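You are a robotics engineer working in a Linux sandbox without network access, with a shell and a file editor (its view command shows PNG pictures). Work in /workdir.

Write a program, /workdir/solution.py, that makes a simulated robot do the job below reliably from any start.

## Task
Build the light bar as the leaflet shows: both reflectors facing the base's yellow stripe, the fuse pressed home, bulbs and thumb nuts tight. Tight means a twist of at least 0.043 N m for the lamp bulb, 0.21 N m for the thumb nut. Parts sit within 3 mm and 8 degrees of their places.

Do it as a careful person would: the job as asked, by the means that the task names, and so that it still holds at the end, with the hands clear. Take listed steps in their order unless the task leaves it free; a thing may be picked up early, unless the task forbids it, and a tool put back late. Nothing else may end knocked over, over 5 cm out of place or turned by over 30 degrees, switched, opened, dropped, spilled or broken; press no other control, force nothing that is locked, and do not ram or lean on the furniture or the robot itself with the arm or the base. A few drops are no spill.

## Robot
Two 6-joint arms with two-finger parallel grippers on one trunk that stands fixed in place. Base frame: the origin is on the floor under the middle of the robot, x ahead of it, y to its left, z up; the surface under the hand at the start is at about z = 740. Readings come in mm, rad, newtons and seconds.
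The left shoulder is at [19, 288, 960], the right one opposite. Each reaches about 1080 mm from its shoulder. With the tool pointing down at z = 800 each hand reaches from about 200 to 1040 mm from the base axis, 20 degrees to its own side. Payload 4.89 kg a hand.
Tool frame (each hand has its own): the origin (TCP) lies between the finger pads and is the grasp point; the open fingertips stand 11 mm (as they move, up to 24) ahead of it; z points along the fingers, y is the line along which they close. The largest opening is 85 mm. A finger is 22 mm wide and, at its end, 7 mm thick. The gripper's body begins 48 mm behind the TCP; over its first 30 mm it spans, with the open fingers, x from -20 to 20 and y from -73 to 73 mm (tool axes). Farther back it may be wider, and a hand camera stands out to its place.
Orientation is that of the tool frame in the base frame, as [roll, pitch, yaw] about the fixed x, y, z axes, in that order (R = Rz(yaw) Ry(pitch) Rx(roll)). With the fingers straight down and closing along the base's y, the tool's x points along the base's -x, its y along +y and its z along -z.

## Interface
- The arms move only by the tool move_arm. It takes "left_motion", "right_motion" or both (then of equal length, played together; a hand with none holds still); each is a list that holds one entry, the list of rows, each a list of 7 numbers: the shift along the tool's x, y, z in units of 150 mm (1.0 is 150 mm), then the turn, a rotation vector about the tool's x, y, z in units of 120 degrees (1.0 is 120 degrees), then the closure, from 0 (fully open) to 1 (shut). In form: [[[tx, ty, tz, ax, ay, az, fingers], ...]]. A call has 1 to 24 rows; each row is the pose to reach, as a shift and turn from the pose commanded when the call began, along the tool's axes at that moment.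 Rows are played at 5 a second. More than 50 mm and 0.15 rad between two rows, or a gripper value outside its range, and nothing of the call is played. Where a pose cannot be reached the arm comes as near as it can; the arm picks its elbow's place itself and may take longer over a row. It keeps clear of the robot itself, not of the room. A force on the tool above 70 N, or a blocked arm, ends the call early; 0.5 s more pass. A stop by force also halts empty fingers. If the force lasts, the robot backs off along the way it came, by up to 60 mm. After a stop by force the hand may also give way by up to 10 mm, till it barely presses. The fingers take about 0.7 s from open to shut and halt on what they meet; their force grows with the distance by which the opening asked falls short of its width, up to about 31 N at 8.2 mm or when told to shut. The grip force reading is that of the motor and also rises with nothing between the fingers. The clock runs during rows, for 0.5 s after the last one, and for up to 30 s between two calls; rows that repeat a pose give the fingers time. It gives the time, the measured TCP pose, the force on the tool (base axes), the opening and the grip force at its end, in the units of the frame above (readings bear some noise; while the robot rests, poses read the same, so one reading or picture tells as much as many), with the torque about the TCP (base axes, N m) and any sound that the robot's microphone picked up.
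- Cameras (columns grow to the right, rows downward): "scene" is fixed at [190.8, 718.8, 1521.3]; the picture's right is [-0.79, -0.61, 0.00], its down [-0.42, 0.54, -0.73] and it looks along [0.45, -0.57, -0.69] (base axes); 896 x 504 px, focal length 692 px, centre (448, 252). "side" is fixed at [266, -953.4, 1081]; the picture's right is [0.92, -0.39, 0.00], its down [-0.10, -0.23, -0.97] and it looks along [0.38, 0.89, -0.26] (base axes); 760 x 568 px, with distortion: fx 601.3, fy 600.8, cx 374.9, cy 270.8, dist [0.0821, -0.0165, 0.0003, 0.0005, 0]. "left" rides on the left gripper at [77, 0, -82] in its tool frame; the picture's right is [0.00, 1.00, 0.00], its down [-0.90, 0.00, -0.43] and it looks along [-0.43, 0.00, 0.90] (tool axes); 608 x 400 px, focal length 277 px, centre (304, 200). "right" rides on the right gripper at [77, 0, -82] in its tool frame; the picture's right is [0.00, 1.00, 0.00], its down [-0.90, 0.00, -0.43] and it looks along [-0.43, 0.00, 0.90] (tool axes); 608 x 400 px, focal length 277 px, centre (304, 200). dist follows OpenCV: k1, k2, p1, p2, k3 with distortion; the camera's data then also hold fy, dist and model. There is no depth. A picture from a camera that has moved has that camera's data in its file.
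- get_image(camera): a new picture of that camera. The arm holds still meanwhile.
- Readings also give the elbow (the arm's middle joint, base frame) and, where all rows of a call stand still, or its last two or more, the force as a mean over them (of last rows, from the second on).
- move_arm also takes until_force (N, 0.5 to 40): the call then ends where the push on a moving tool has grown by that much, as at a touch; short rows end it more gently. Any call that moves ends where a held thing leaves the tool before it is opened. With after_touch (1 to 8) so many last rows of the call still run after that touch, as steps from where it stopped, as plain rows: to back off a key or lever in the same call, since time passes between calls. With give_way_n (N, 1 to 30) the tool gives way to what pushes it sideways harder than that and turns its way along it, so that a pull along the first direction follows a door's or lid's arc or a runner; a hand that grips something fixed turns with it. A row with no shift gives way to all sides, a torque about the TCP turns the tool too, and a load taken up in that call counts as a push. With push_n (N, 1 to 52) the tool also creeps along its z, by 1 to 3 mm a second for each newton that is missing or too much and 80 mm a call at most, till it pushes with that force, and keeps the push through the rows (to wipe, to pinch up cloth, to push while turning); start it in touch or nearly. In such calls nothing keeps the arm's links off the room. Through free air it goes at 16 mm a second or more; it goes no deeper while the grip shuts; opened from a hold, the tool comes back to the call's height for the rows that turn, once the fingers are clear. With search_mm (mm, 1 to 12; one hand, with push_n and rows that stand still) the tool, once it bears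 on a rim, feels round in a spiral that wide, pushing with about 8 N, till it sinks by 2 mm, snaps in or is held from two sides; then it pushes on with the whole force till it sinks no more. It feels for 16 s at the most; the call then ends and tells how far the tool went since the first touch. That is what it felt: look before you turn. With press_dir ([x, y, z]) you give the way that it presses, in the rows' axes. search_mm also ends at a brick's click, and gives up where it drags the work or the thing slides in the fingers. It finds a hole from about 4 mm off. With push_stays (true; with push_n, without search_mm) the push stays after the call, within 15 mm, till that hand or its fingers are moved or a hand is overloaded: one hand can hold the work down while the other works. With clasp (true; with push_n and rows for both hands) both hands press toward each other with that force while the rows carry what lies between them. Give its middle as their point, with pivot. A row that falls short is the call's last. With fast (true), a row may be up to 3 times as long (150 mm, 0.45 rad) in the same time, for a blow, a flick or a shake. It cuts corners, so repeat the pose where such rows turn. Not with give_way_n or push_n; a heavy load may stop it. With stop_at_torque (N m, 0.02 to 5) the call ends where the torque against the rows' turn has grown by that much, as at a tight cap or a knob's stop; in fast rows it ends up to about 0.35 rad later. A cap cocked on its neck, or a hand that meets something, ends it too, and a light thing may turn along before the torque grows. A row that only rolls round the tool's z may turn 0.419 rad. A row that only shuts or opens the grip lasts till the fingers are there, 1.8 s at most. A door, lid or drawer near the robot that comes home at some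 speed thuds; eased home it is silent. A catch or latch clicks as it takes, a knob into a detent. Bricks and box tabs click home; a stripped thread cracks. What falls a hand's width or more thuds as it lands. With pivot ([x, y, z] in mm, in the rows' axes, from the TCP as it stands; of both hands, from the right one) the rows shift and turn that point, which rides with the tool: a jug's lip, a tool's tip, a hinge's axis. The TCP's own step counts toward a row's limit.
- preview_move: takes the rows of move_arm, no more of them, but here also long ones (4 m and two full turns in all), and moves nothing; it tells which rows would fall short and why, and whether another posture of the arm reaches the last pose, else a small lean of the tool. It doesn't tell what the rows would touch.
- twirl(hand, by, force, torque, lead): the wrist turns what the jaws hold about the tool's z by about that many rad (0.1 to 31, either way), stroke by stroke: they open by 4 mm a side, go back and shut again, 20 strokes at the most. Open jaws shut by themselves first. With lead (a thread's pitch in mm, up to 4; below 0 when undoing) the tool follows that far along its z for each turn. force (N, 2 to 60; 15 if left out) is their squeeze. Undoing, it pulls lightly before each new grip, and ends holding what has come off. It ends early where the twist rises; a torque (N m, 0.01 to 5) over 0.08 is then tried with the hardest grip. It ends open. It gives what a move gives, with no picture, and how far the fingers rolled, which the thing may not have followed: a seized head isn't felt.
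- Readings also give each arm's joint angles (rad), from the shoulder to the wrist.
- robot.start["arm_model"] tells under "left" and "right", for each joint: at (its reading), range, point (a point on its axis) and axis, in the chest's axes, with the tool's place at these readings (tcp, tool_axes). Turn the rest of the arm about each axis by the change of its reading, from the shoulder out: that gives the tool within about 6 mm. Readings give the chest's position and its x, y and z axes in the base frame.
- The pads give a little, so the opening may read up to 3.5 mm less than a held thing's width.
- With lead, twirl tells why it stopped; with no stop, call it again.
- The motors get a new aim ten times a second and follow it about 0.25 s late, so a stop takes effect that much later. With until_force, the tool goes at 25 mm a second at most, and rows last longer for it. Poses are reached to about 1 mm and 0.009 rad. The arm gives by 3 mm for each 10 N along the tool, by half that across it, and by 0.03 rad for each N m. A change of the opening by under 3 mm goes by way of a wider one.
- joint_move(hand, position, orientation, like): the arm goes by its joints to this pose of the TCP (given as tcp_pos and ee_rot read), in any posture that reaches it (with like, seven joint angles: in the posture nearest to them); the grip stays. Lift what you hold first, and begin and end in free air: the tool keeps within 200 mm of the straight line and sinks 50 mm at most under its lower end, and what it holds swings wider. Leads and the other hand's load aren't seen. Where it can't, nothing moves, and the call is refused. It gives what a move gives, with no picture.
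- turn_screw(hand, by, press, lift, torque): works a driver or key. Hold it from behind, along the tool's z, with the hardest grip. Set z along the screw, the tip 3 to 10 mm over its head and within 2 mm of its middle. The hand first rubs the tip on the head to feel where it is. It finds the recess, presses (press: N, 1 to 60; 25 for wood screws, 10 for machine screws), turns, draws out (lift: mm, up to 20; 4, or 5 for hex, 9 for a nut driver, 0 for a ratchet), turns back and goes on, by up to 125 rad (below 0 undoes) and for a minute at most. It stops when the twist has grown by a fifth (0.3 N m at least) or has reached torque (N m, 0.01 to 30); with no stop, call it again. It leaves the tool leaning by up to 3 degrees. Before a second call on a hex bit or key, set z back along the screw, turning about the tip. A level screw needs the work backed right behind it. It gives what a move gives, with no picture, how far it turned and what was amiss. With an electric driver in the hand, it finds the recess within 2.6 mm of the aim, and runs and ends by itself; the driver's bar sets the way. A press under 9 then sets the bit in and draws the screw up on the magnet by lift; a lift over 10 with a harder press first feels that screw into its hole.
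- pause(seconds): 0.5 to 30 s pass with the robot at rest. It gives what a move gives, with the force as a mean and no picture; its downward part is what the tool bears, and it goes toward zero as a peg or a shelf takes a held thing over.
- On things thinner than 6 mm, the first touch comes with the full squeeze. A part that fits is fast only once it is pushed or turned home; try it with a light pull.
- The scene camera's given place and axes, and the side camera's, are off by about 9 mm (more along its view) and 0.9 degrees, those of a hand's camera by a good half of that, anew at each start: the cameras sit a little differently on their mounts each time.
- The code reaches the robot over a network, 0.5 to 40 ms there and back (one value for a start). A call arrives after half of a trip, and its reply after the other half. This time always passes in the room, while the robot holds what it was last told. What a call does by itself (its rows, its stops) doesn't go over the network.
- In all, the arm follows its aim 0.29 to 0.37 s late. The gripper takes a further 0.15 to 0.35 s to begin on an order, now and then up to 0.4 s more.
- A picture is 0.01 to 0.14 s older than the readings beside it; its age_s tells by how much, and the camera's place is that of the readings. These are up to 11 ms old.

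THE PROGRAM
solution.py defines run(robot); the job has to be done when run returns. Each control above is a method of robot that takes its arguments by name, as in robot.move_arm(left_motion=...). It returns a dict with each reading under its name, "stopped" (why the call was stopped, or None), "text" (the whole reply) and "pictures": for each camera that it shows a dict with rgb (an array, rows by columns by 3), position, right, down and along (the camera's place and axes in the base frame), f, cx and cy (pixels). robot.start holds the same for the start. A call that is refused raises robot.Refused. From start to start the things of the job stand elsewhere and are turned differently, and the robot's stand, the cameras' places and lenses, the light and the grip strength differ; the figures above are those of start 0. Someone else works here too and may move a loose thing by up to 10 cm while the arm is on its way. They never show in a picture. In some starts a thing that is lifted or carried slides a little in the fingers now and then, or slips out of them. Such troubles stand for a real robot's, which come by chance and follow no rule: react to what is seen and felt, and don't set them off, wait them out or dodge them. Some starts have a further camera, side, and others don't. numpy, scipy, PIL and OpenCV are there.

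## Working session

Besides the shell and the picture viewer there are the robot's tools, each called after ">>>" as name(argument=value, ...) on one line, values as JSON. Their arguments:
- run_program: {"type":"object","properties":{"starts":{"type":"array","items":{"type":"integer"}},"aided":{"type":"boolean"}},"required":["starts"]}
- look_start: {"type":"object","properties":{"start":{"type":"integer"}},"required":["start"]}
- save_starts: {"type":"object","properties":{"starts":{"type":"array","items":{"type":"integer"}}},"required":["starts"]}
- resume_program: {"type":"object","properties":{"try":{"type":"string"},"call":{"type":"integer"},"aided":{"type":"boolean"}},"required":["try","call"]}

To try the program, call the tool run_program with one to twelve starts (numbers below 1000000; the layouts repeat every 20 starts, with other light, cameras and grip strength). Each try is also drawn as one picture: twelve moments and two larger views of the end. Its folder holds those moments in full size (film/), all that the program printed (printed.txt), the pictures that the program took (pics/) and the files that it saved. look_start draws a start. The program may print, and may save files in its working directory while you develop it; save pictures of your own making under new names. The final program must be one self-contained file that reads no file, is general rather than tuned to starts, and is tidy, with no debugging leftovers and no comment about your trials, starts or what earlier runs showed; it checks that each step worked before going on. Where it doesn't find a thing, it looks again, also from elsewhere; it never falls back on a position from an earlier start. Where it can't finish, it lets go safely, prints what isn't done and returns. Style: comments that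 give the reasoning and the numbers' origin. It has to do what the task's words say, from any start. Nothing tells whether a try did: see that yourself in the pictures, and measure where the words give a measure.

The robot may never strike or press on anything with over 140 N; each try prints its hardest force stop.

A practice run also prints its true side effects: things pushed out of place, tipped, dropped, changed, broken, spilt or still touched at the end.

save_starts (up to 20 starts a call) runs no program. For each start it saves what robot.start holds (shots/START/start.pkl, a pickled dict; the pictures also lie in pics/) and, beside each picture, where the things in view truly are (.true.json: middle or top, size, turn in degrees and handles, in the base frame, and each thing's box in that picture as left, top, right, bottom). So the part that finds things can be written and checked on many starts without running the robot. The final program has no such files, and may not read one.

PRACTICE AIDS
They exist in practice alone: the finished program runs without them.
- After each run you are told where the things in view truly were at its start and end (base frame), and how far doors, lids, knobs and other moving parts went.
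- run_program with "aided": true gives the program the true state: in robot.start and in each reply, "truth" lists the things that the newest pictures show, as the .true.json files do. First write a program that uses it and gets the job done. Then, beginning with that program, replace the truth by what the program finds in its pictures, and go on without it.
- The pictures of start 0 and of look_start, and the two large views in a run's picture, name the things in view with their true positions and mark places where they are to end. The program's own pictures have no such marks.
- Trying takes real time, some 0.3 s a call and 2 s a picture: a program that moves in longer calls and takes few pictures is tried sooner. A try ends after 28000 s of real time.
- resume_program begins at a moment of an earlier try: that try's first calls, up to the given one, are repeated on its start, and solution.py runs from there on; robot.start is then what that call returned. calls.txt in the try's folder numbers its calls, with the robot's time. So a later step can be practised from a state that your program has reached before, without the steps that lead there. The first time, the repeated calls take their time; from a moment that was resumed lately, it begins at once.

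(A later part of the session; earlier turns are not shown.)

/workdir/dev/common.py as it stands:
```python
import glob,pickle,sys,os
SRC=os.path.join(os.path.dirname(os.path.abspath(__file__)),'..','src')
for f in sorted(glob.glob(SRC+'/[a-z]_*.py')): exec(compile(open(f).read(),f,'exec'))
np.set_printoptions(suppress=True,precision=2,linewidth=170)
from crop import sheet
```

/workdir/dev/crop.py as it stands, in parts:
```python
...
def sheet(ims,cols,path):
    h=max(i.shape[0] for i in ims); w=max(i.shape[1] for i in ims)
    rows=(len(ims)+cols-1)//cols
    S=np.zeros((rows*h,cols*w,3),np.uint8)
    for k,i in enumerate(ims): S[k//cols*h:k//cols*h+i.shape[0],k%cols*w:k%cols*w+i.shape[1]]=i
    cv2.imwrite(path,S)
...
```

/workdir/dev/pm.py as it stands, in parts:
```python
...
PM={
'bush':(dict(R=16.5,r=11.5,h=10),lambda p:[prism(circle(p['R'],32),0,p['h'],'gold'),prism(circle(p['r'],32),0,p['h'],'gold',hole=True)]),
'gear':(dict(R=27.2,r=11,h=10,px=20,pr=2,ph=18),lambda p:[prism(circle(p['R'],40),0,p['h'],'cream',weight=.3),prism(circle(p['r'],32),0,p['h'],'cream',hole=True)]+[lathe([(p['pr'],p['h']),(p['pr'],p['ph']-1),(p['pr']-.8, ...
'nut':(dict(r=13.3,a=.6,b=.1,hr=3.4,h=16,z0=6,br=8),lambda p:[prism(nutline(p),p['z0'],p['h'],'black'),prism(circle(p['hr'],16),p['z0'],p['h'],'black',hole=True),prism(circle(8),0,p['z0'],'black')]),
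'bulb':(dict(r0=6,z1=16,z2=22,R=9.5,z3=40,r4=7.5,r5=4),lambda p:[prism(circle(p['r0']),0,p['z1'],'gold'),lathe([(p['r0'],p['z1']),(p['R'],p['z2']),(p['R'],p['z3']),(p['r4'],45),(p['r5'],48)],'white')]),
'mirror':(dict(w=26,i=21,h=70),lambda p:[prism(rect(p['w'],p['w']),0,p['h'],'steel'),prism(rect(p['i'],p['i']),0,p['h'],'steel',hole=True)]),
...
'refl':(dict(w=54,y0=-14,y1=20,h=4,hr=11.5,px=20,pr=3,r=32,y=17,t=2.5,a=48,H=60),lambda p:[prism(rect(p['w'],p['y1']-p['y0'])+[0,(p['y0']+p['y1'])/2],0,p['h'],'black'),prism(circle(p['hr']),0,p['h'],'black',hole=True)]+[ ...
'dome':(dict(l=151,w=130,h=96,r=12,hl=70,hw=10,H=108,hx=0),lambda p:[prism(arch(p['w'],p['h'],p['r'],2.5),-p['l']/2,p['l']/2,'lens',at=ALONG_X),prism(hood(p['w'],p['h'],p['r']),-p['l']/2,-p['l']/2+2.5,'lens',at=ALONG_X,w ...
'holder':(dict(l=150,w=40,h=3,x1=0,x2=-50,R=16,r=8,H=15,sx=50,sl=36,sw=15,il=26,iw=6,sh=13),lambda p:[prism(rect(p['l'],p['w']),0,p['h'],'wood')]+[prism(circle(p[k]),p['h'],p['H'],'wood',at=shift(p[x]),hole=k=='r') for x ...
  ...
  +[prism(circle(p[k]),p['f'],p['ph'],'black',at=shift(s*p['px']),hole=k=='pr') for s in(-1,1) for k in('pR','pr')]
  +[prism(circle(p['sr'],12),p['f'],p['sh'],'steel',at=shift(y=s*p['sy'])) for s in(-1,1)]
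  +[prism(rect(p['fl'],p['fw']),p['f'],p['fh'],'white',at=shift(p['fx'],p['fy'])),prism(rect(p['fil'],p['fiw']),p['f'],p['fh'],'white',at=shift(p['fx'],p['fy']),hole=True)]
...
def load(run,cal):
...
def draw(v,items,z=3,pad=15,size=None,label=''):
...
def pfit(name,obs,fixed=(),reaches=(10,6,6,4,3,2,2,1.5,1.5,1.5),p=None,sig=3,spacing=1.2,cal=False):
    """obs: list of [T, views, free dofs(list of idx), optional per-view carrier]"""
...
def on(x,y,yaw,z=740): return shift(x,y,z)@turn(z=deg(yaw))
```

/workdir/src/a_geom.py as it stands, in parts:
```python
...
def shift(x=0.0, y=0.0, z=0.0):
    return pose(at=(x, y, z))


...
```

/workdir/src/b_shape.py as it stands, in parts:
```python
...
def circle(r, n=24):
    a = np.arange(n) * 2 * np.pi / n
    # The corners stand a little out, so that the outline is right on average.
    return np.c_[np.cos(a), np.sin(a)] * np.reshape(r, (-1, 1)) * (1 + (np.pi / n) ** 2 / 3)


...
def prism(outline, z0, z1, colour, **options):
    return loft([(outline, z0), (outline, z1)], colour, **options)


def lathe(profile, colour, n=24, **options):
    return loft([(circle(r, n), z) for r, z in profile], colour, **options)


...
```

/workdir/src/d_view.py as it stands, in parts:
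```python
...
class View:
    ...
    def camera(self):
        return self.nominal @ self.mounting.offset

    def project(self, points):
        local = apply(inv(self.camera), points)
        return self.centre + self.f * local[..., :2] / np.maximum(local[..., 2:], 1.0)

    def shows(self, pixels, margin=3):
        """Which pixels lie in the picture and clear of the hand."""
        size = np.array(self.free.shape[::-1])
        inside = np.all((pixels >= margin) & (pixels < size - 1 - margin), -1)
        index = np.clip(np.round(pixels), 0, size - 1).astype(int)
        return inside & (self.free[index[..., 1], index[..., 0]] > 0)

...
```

View /workdir/tmp/a.png

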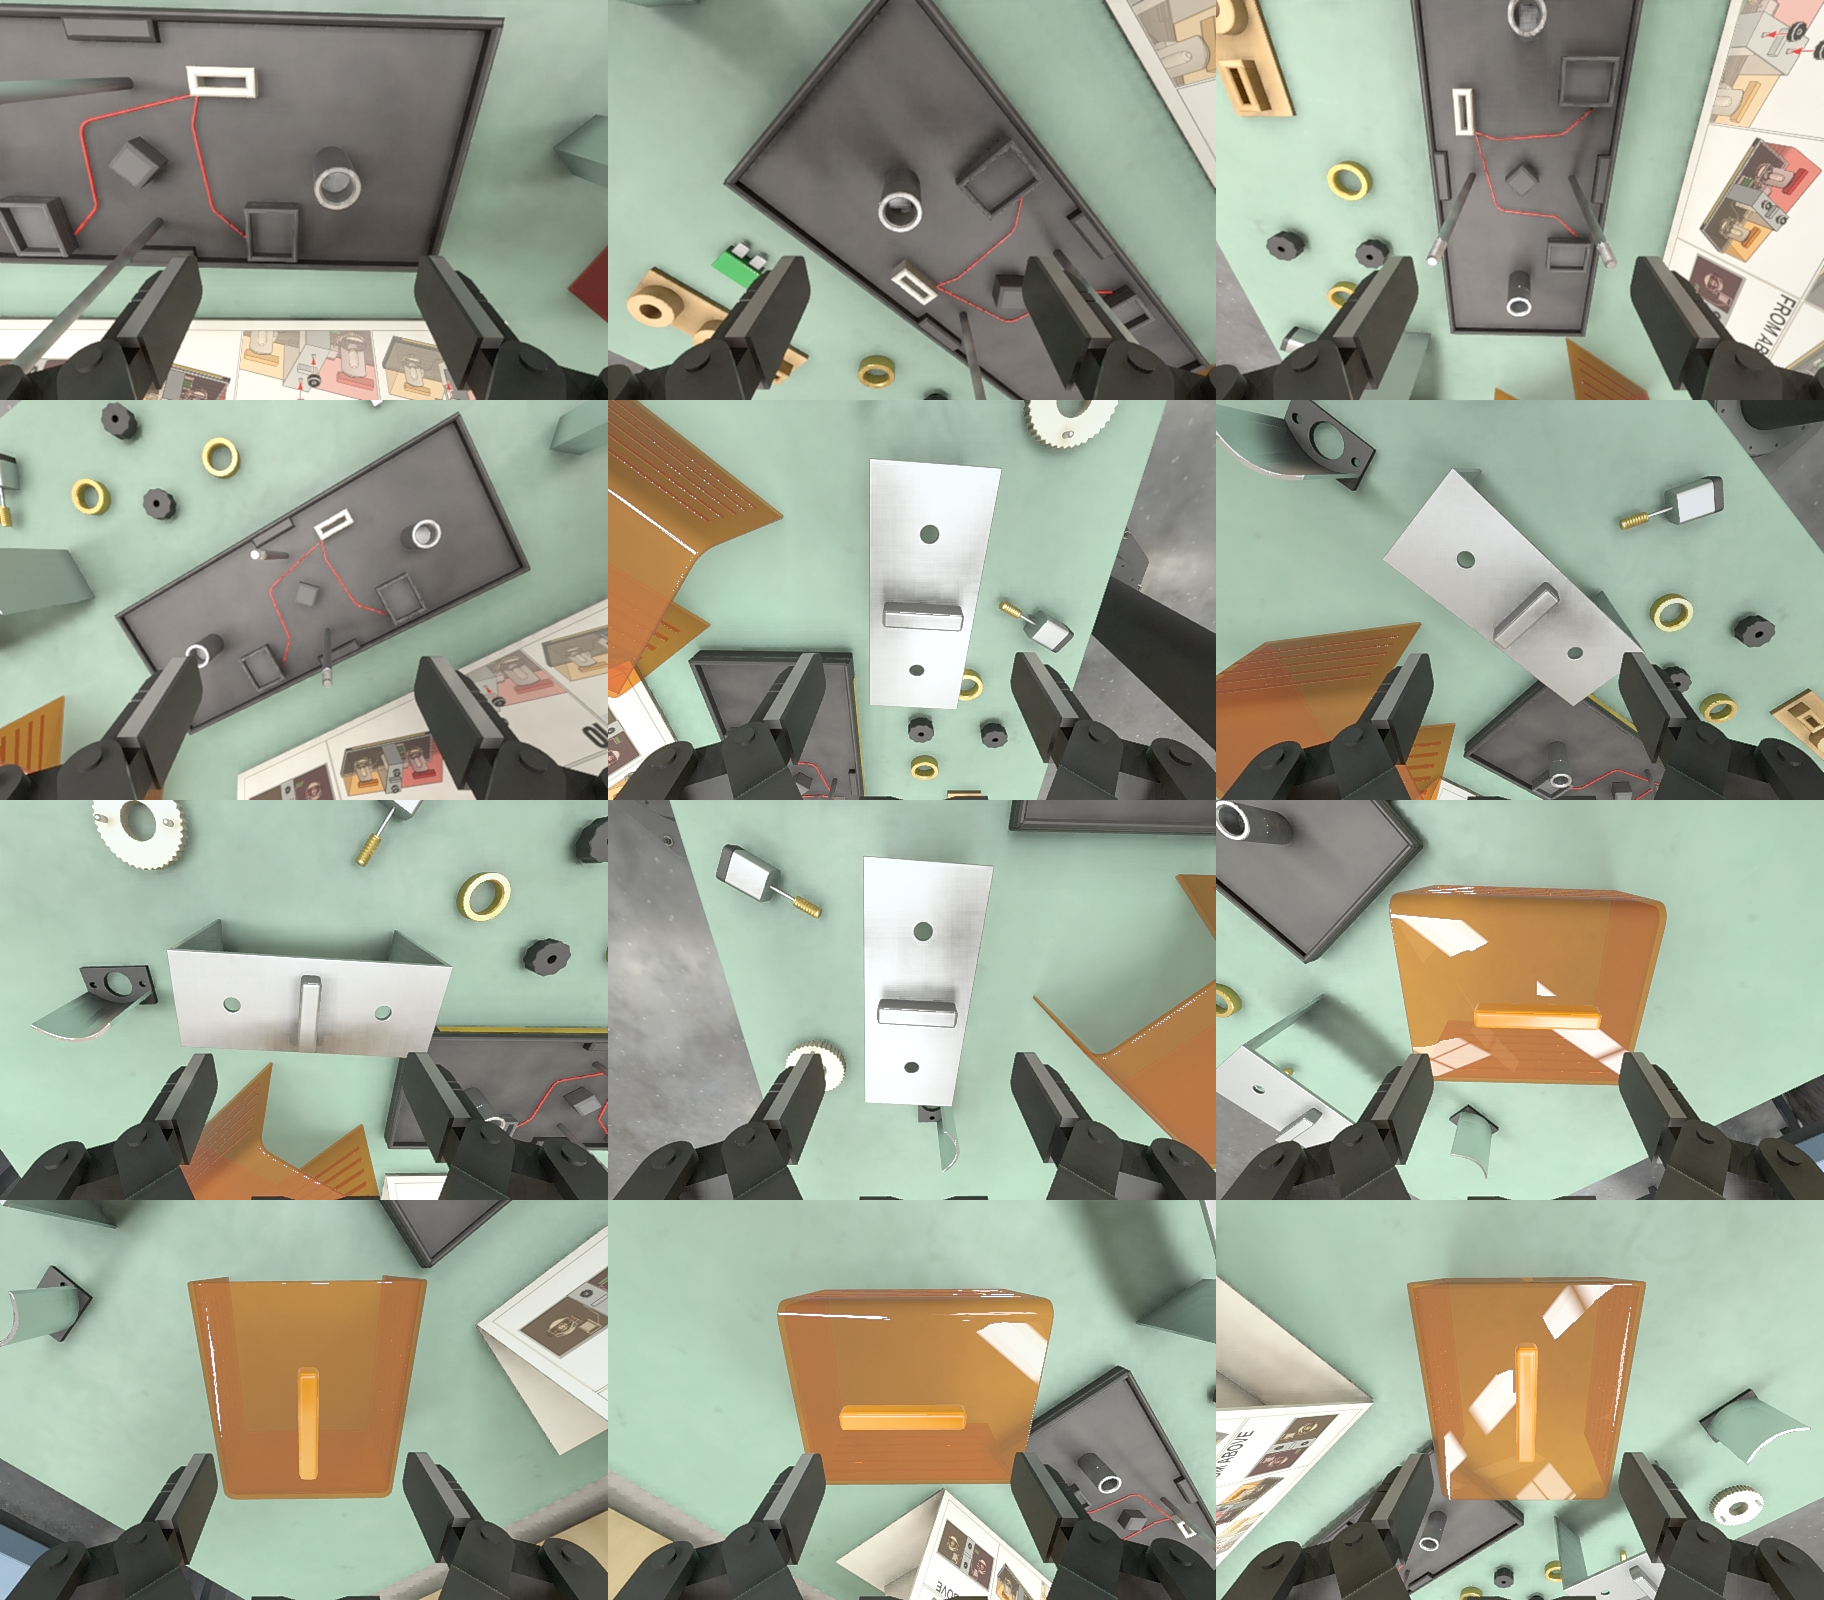

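```bash
cd /workdir/dev; python3 - <<'E'
s=open('pm.py').read()
s=s.replace("""'bush':(dict(R=16.5,r=11.5,h=10),lambda p:[prism(circle(p['R'],32),0,p['h'],'gold'),prism(circle(p['r'],32),0,p['h'],'gold',hole=True)]),""",
"""'bush':(dict(R=16.5,r=11,r2=12,h=10),lambda p:[prism(circle(p['R'],32),0,p['h'],'gold'),lathe([(p['r'],0),(p['r2'],p['h'])],'gold',32,hole=True)]),""")
s=s.replace("-p['l']/2,-p['l']/2+2.5,'lens'","p['l']/2-2.5,p['l']/2,'lens'").replace("hl=70,hw=10,H=108,hx=0","hl=68,hw=10,H=108,hx=7").replace("l=151,w=130,h=96,r=12","l=151,w=132,h=95,r=12")
s=s.replace("+[prism(circle(p['sr'],12),p['f'],p['sh'],'steel',at=shift(y=s*p['sy'])) for s in(-1,1)]","+[lathe([(p['sr'],p['f']),(p['sr'],p['sh']-2),(p.get('st',2),p['sh'])],'steel',12,at=shift(y=s*p['sy'])) for s in(-1,1)]")
open('pm.py','w').write(s)
E
cat > m3.py <<'E'
from pm import *
V=load('004_start0',{'left':[-1.286,.842,6.182,3.75,-4.291,2.891]})
W=load('005_start0',{'left':[0]*6,'right':[0]*6})
for v in W:
    if v.cam=='left': v.mounting=V[0].mounting; v.free=V[0].free
p=dict(l=356,w=144,il=347,iw=135,f=12,h=19,px=105,pR=10.3,pr=7.8,ph=50,sy=40,sr=2.9,st=2,sh=125,fx=-50,fy=-42,fl=31.4,fw=12.9,fil=23,fiw=4.7,fh=24,dw=18.6,dh=26,cx=72,cy=42.5,cw=31,cl=37,ct=2.5,ch=23,tl=42,ty=58,th=19)
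obs=[[on(718,-55.8,-91.4),V[:14]+W[23:33],[0,1,2,5]]]
p,S=pfit('base',obs,p=p,fixed=['sh'],reaches=(2,2,1.5,1.5,1,1,1),cal=True,sig=.5)
ims=[draw(W[i],[(S,obs[0][0])],size=950) for i in(24,26)]
o2=[[obs[0][0],W[33:42],[0,1,2,5]]]
pfit('base',o2,p=p,fixed=list(p),reaches=(12,8,8,6,4,3,2,2,1.5,1.5,1,1),cal=True)
pfit('base',o2,p=p,fixed=['sh'],reaches=(1.5,1.5,1,1,1),cal=True,sig=.5)
sheet(ims,2,'../tmp/b.png')
def near(T,d=230): 
    return [v for v in V+W[23:] if norm(v.camera[:3,3]-T[:3,3])<d and v.shows(v.project(T[:3,3]),40) and (v.cam=='left')==(T[1,3]>-200)]
ims=[];P={}
for name,T,fixed,show,q in (('bush',on(572.3,-62.5,0),['h'],(V[32],V[33]),{}),('nut',on(577.2,-134.5,84+18),['h','br'],(V[35],V[36]),{}),
    ('motor',on(505,258,-35),['h'],(V[18],V[21]),{}),('refl',on(728.25,479.15,-169.8),['H'],(V[54],V[56]),dict(y=18,y0=-15,y1=19,px=20.7,r=34,t=2.2)),('holder',on(520.3,61,-90),[],(V[28],V[29]),dict(l=152)),('dome',on(784,327,73),['H'],(V[60],V[61]),{}),('dome',on(783,-358,-42),['H'],(W[46],W[47]),{}),('cover',on(581,-321,-4),['H'],(W[42],W[44]),{})):
    obs=[[T,near(T,330 if name in('dome','cover') else 230),[0,1,2,5] if name in('bush','nut','mirror','refl','dome','gear','cover') else [0,1,5]]]
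    print(len(obs[0][1]),end=' ')
    p,S=pfit(name,obs,fixed,spacing=.8,p={**PM[name][0],**q},reaches=(6,4,3,3,2,2,1.5,1.5,1.5) if name in('motor','dome','cover','holder') else (2,2,1.5,1.5,1.5));P[name]=p
    ims+=[draw(v,[(S,obs[0][0])],size=450) for v in show]
sheet(ims,4,'../tmp/a.png')
E
python3 m3.py
```

```text
base l=354.92 w=142.89 il=345.53 iw=133.68 f=14.12 h=19.25 px=104.98 pR=10.34 pr=8.08 ph=49.76 sy=39.95 sr=2.87 st=2.05 fx=-49.91 fy=-42.04 fl=31.18 fw=12.80 fil=22.93 fiw=4.66 fh=23.98 dw=18.60? dh=25.68 cx=71.54 cy=42.43 cw=30.26 cl=36.12 ct=2.10 ch=23.75 tl=42.00 ty=57.92 th=16.93 | med 0.19
    [718.26 -55.33 740.6 ] [  0.     0.   -91.36]
   cal [-0.98  0.99  7.38] [ 4.55 -5.34  0.84]
base  | med 0.48
    [719.59 -55.25 740.82] [  0.     0.   -91.85]
   cal [-1.73 -2.83 -2.57] [-8.51  2.14 11.77]
base l=354.28 w=142.73 il=346.49 iw=133.98 f=13.90 h=19.30 px=105.18 pR=10.20 pr=8.19 ph=49.42 sy=40.22 sr=2.84 st=1.94 fx=-49.54 fy=-42.01 fl=31.22 fw=12.59 fil=23.21 fiw=4.81 fh=24.76 dw=18.60? dh=25.98 cx=71.56 cy=42.61 cw=30.40 cl=35.66 ct=2.03 ch=23.80 tl=41.51 ty=57.99 th=18.11 | med 0.45
    [719.7  -55.08 740.85] [  0.     0.   -91.97]
   cal [-1.9  -2.81 -3.13] [-8.44  2.63 14.  ]
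6 bush R=16.23 r=11.53 r2=12.01 | med 0.4
    [572.3  -62.28 740.42] [0.   0.   0.42]
4 nut r=13.26 a=0.59 b=0.03 hr=3.36 z0=5.66 | med 0.28
    [ 577.38 -134.1   740.08] [  0.    -0.   102.11]
8 motor w=23.80 r=3.84 y0=1.53 y1=27.53 y2=33.50? wr=3.82 wy=-14.66 wy0=-33.37 sr=0.74 | med 0.45
    [504.45 258.15 740.  ] [  0.    -0.   -35.28]
6 refl w=53.78 y0=-14.76 y1=18.94 h=4.95 hr=11.36 px=20.63 pr=3.03 r=33.76 y=17.98 t=2.76 a=48.16 | med 0.28
    [728.3  479.15 740.06] [  -0.     0.  -169.7]
6 holder l=151.39 w=42.00 h=3.98 x1=0.37 x2=-49.76 R=15.90 r=7.83 H=16.16 sx=50.36 sl=36.24 sw=15.52 il=26.05 iw=6.48 sh=13.07 | med 0.47
    [519.87  60.94 740.  ] [ -0.    -0.   -89.81]
13 dome l=150.78 w=131.50 h=92.44 r=10.91 hl=67.73? hw=10.00? hx=7.50 | med 0.31
    [783.65 327.19 741.36] [ 0.    0.   72.91]
6 dome l=150.84 w=133.93 h=94.02 r=16.64 hl=69.31 hw=10.00? hx=6.81 | med 0.35
    [ 784.06 -357.65  739.17] [ -0.     0.   -42.26]
4 cover l=55.34 w=137.61 h=88.25 r=3.00? t=0.80 hl=39.43 hw=10.00? hy=37.44 hr=4.64 | med 0.38
    [ 581.77 -320.79  738.32] [ 0.    0.   -4.29]
```

View /workdir/tmp/a.png

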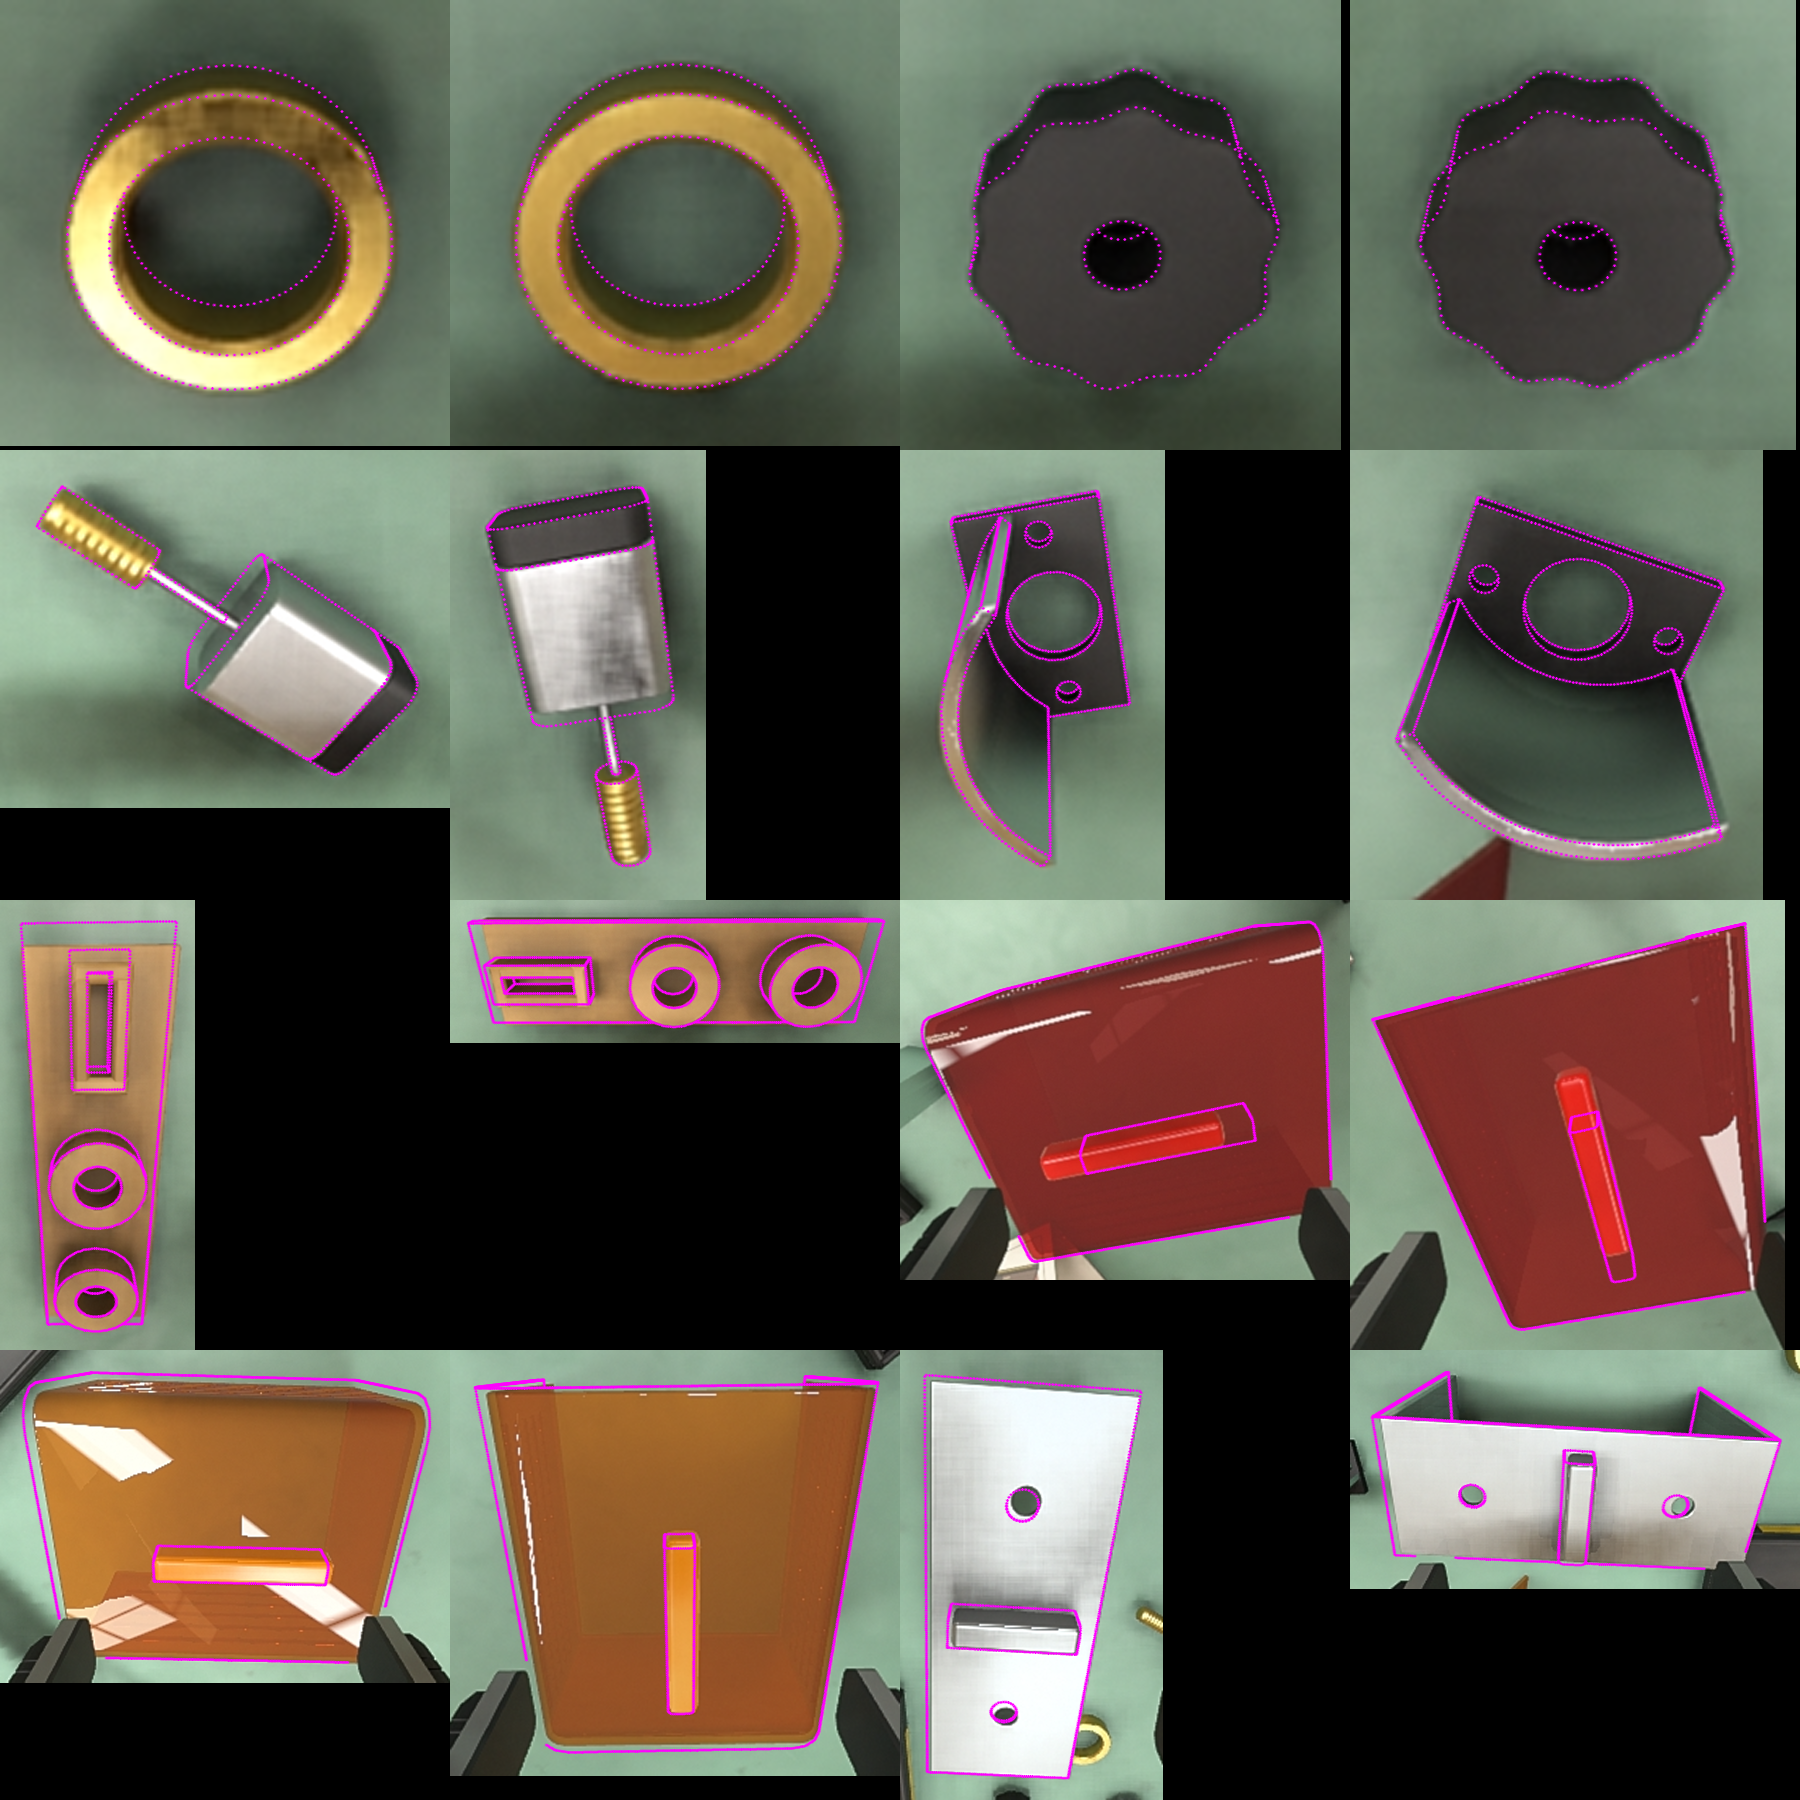

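```bash
cd /workdir/dev; cat > ba2.py <<'E'
from pm import *
from scipy.optimize import least_squares
def ba(V,free=6):
    sift=cv2.SIFT_create(0,3,0.02,10,1.6,enable_precise_upscale=True)
    F=[sift.detectAndCompute(cv2.cvtColor(v.rgb,cv2.COLOR_RGB2GRAY),v.free) for v in V]
    bf=cv2.BFMatcher();P=[]
    for i in range(len(V)):
        for j in range(i):
            m=[a for a,b in bf.knnMatch(F[i][1],F[j][1],2) if a.distance<0.7*b.distance and F[i][0][a.queryIdx].size<8]
            P+=[(i,j,*F[i][0][a.queryIdx].pt,*F[j][0][a.trainIdx].pt) for a in m]
    P=np.array(P)
    pos=np.array([v.nominal[:3,3] for v in V]);Rs=np.array([v.nominal[:3,:3] for v in V])
    def res(x):
        dR=Rotation.from_rotvec(x[3:6]/1000).as_matrix()
        def ray(i,uv):
            n=(uv-[303.5+x[7],199.5+x[8]])/(277+x[6]); r2=(n**2).sum(1,keepdims=True); n=n*(1+x[9]*r2/100)
            d=np.c_[n,np.ones(len(n))]@dR.T
            return pos[i]+Rs[i]@x[:3],np.einsum('nij,nj->ni',Rs[i],d)
        o1,d1=ray(P[:,0].astype(int),P[:,2:4]);o2,d2=ray(P[:,1].astype(int),P[:,4:6])
        n=np.cross(d1,d2);nn=(n**2).sum(1);b=o2-o1
        t1=(np.cross(b,d2)*n).sum(1)/nn;t2=(np.cross(b,d1)*n).sum(1)/nn
        return (b*n).sum(1)/np.sqrt(nn)/np.sqrt(t1**2+t2**2)*277
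    x=np.zeros(10)
    for sc in (3,1,0.3):
        r=least_squares(lambda y:res(np.r_[y,x[free:]]),x[:free],loss='cauchy',f_scale=sc,bounds=(-40,40));x[:free]=r.x
    e=res(x);print(x,np.median(abs(e[abs(e)<1])),(abs(e)<1).sum(),len(e));return x
if __name__=='__main__':
    W=load('005_start0',{'left':[0]*6,'right':[0]*6})
    ba(W[33:42]);ba(W[33:42],7);ba(W[33:42],10);ba(W[33:]);ba(W[23:33])
    ims=[]
    for s in range(10):
        d=pickle.load(open(f'../shots/{s}/start.pkl','rb'))
        for h in('left','right'): ims.append((255*(d['pictures'][h]['rgb'][220:,:,::-1]/255)**.6).astype(np.uint8))
    sheet(ims[:18],3,'../tmp/a.png')
E
python3 ba2.py
```

```text
[-4.46  0.38  1.82  5.45  5.95  3.56  0.    0.    0.    0.  ] 0.29426033794388196 1265 2021
[-3.59  1.   -2.32  7.91  2.46  6.72 -7.62  0.    0.    0.  ] 0.24675317897331261 1287 2021
[-0.9   2.86 -5.39  4.18 -2.11  5.96 -5.26  1.39  3.36 -2.83] 0.28032807113451785 1247 2021
[-3.22 -1.37 -6.78 -0.5   1.36  6.63  0.    0.    0.    0.  ] 0.18065644874808415 1401 2662
[-1.09  0.86  8.25  4.9  -4.91  2.77  0.    0.    0.    0.  ] 0.13299661410827945 1682 3391
```

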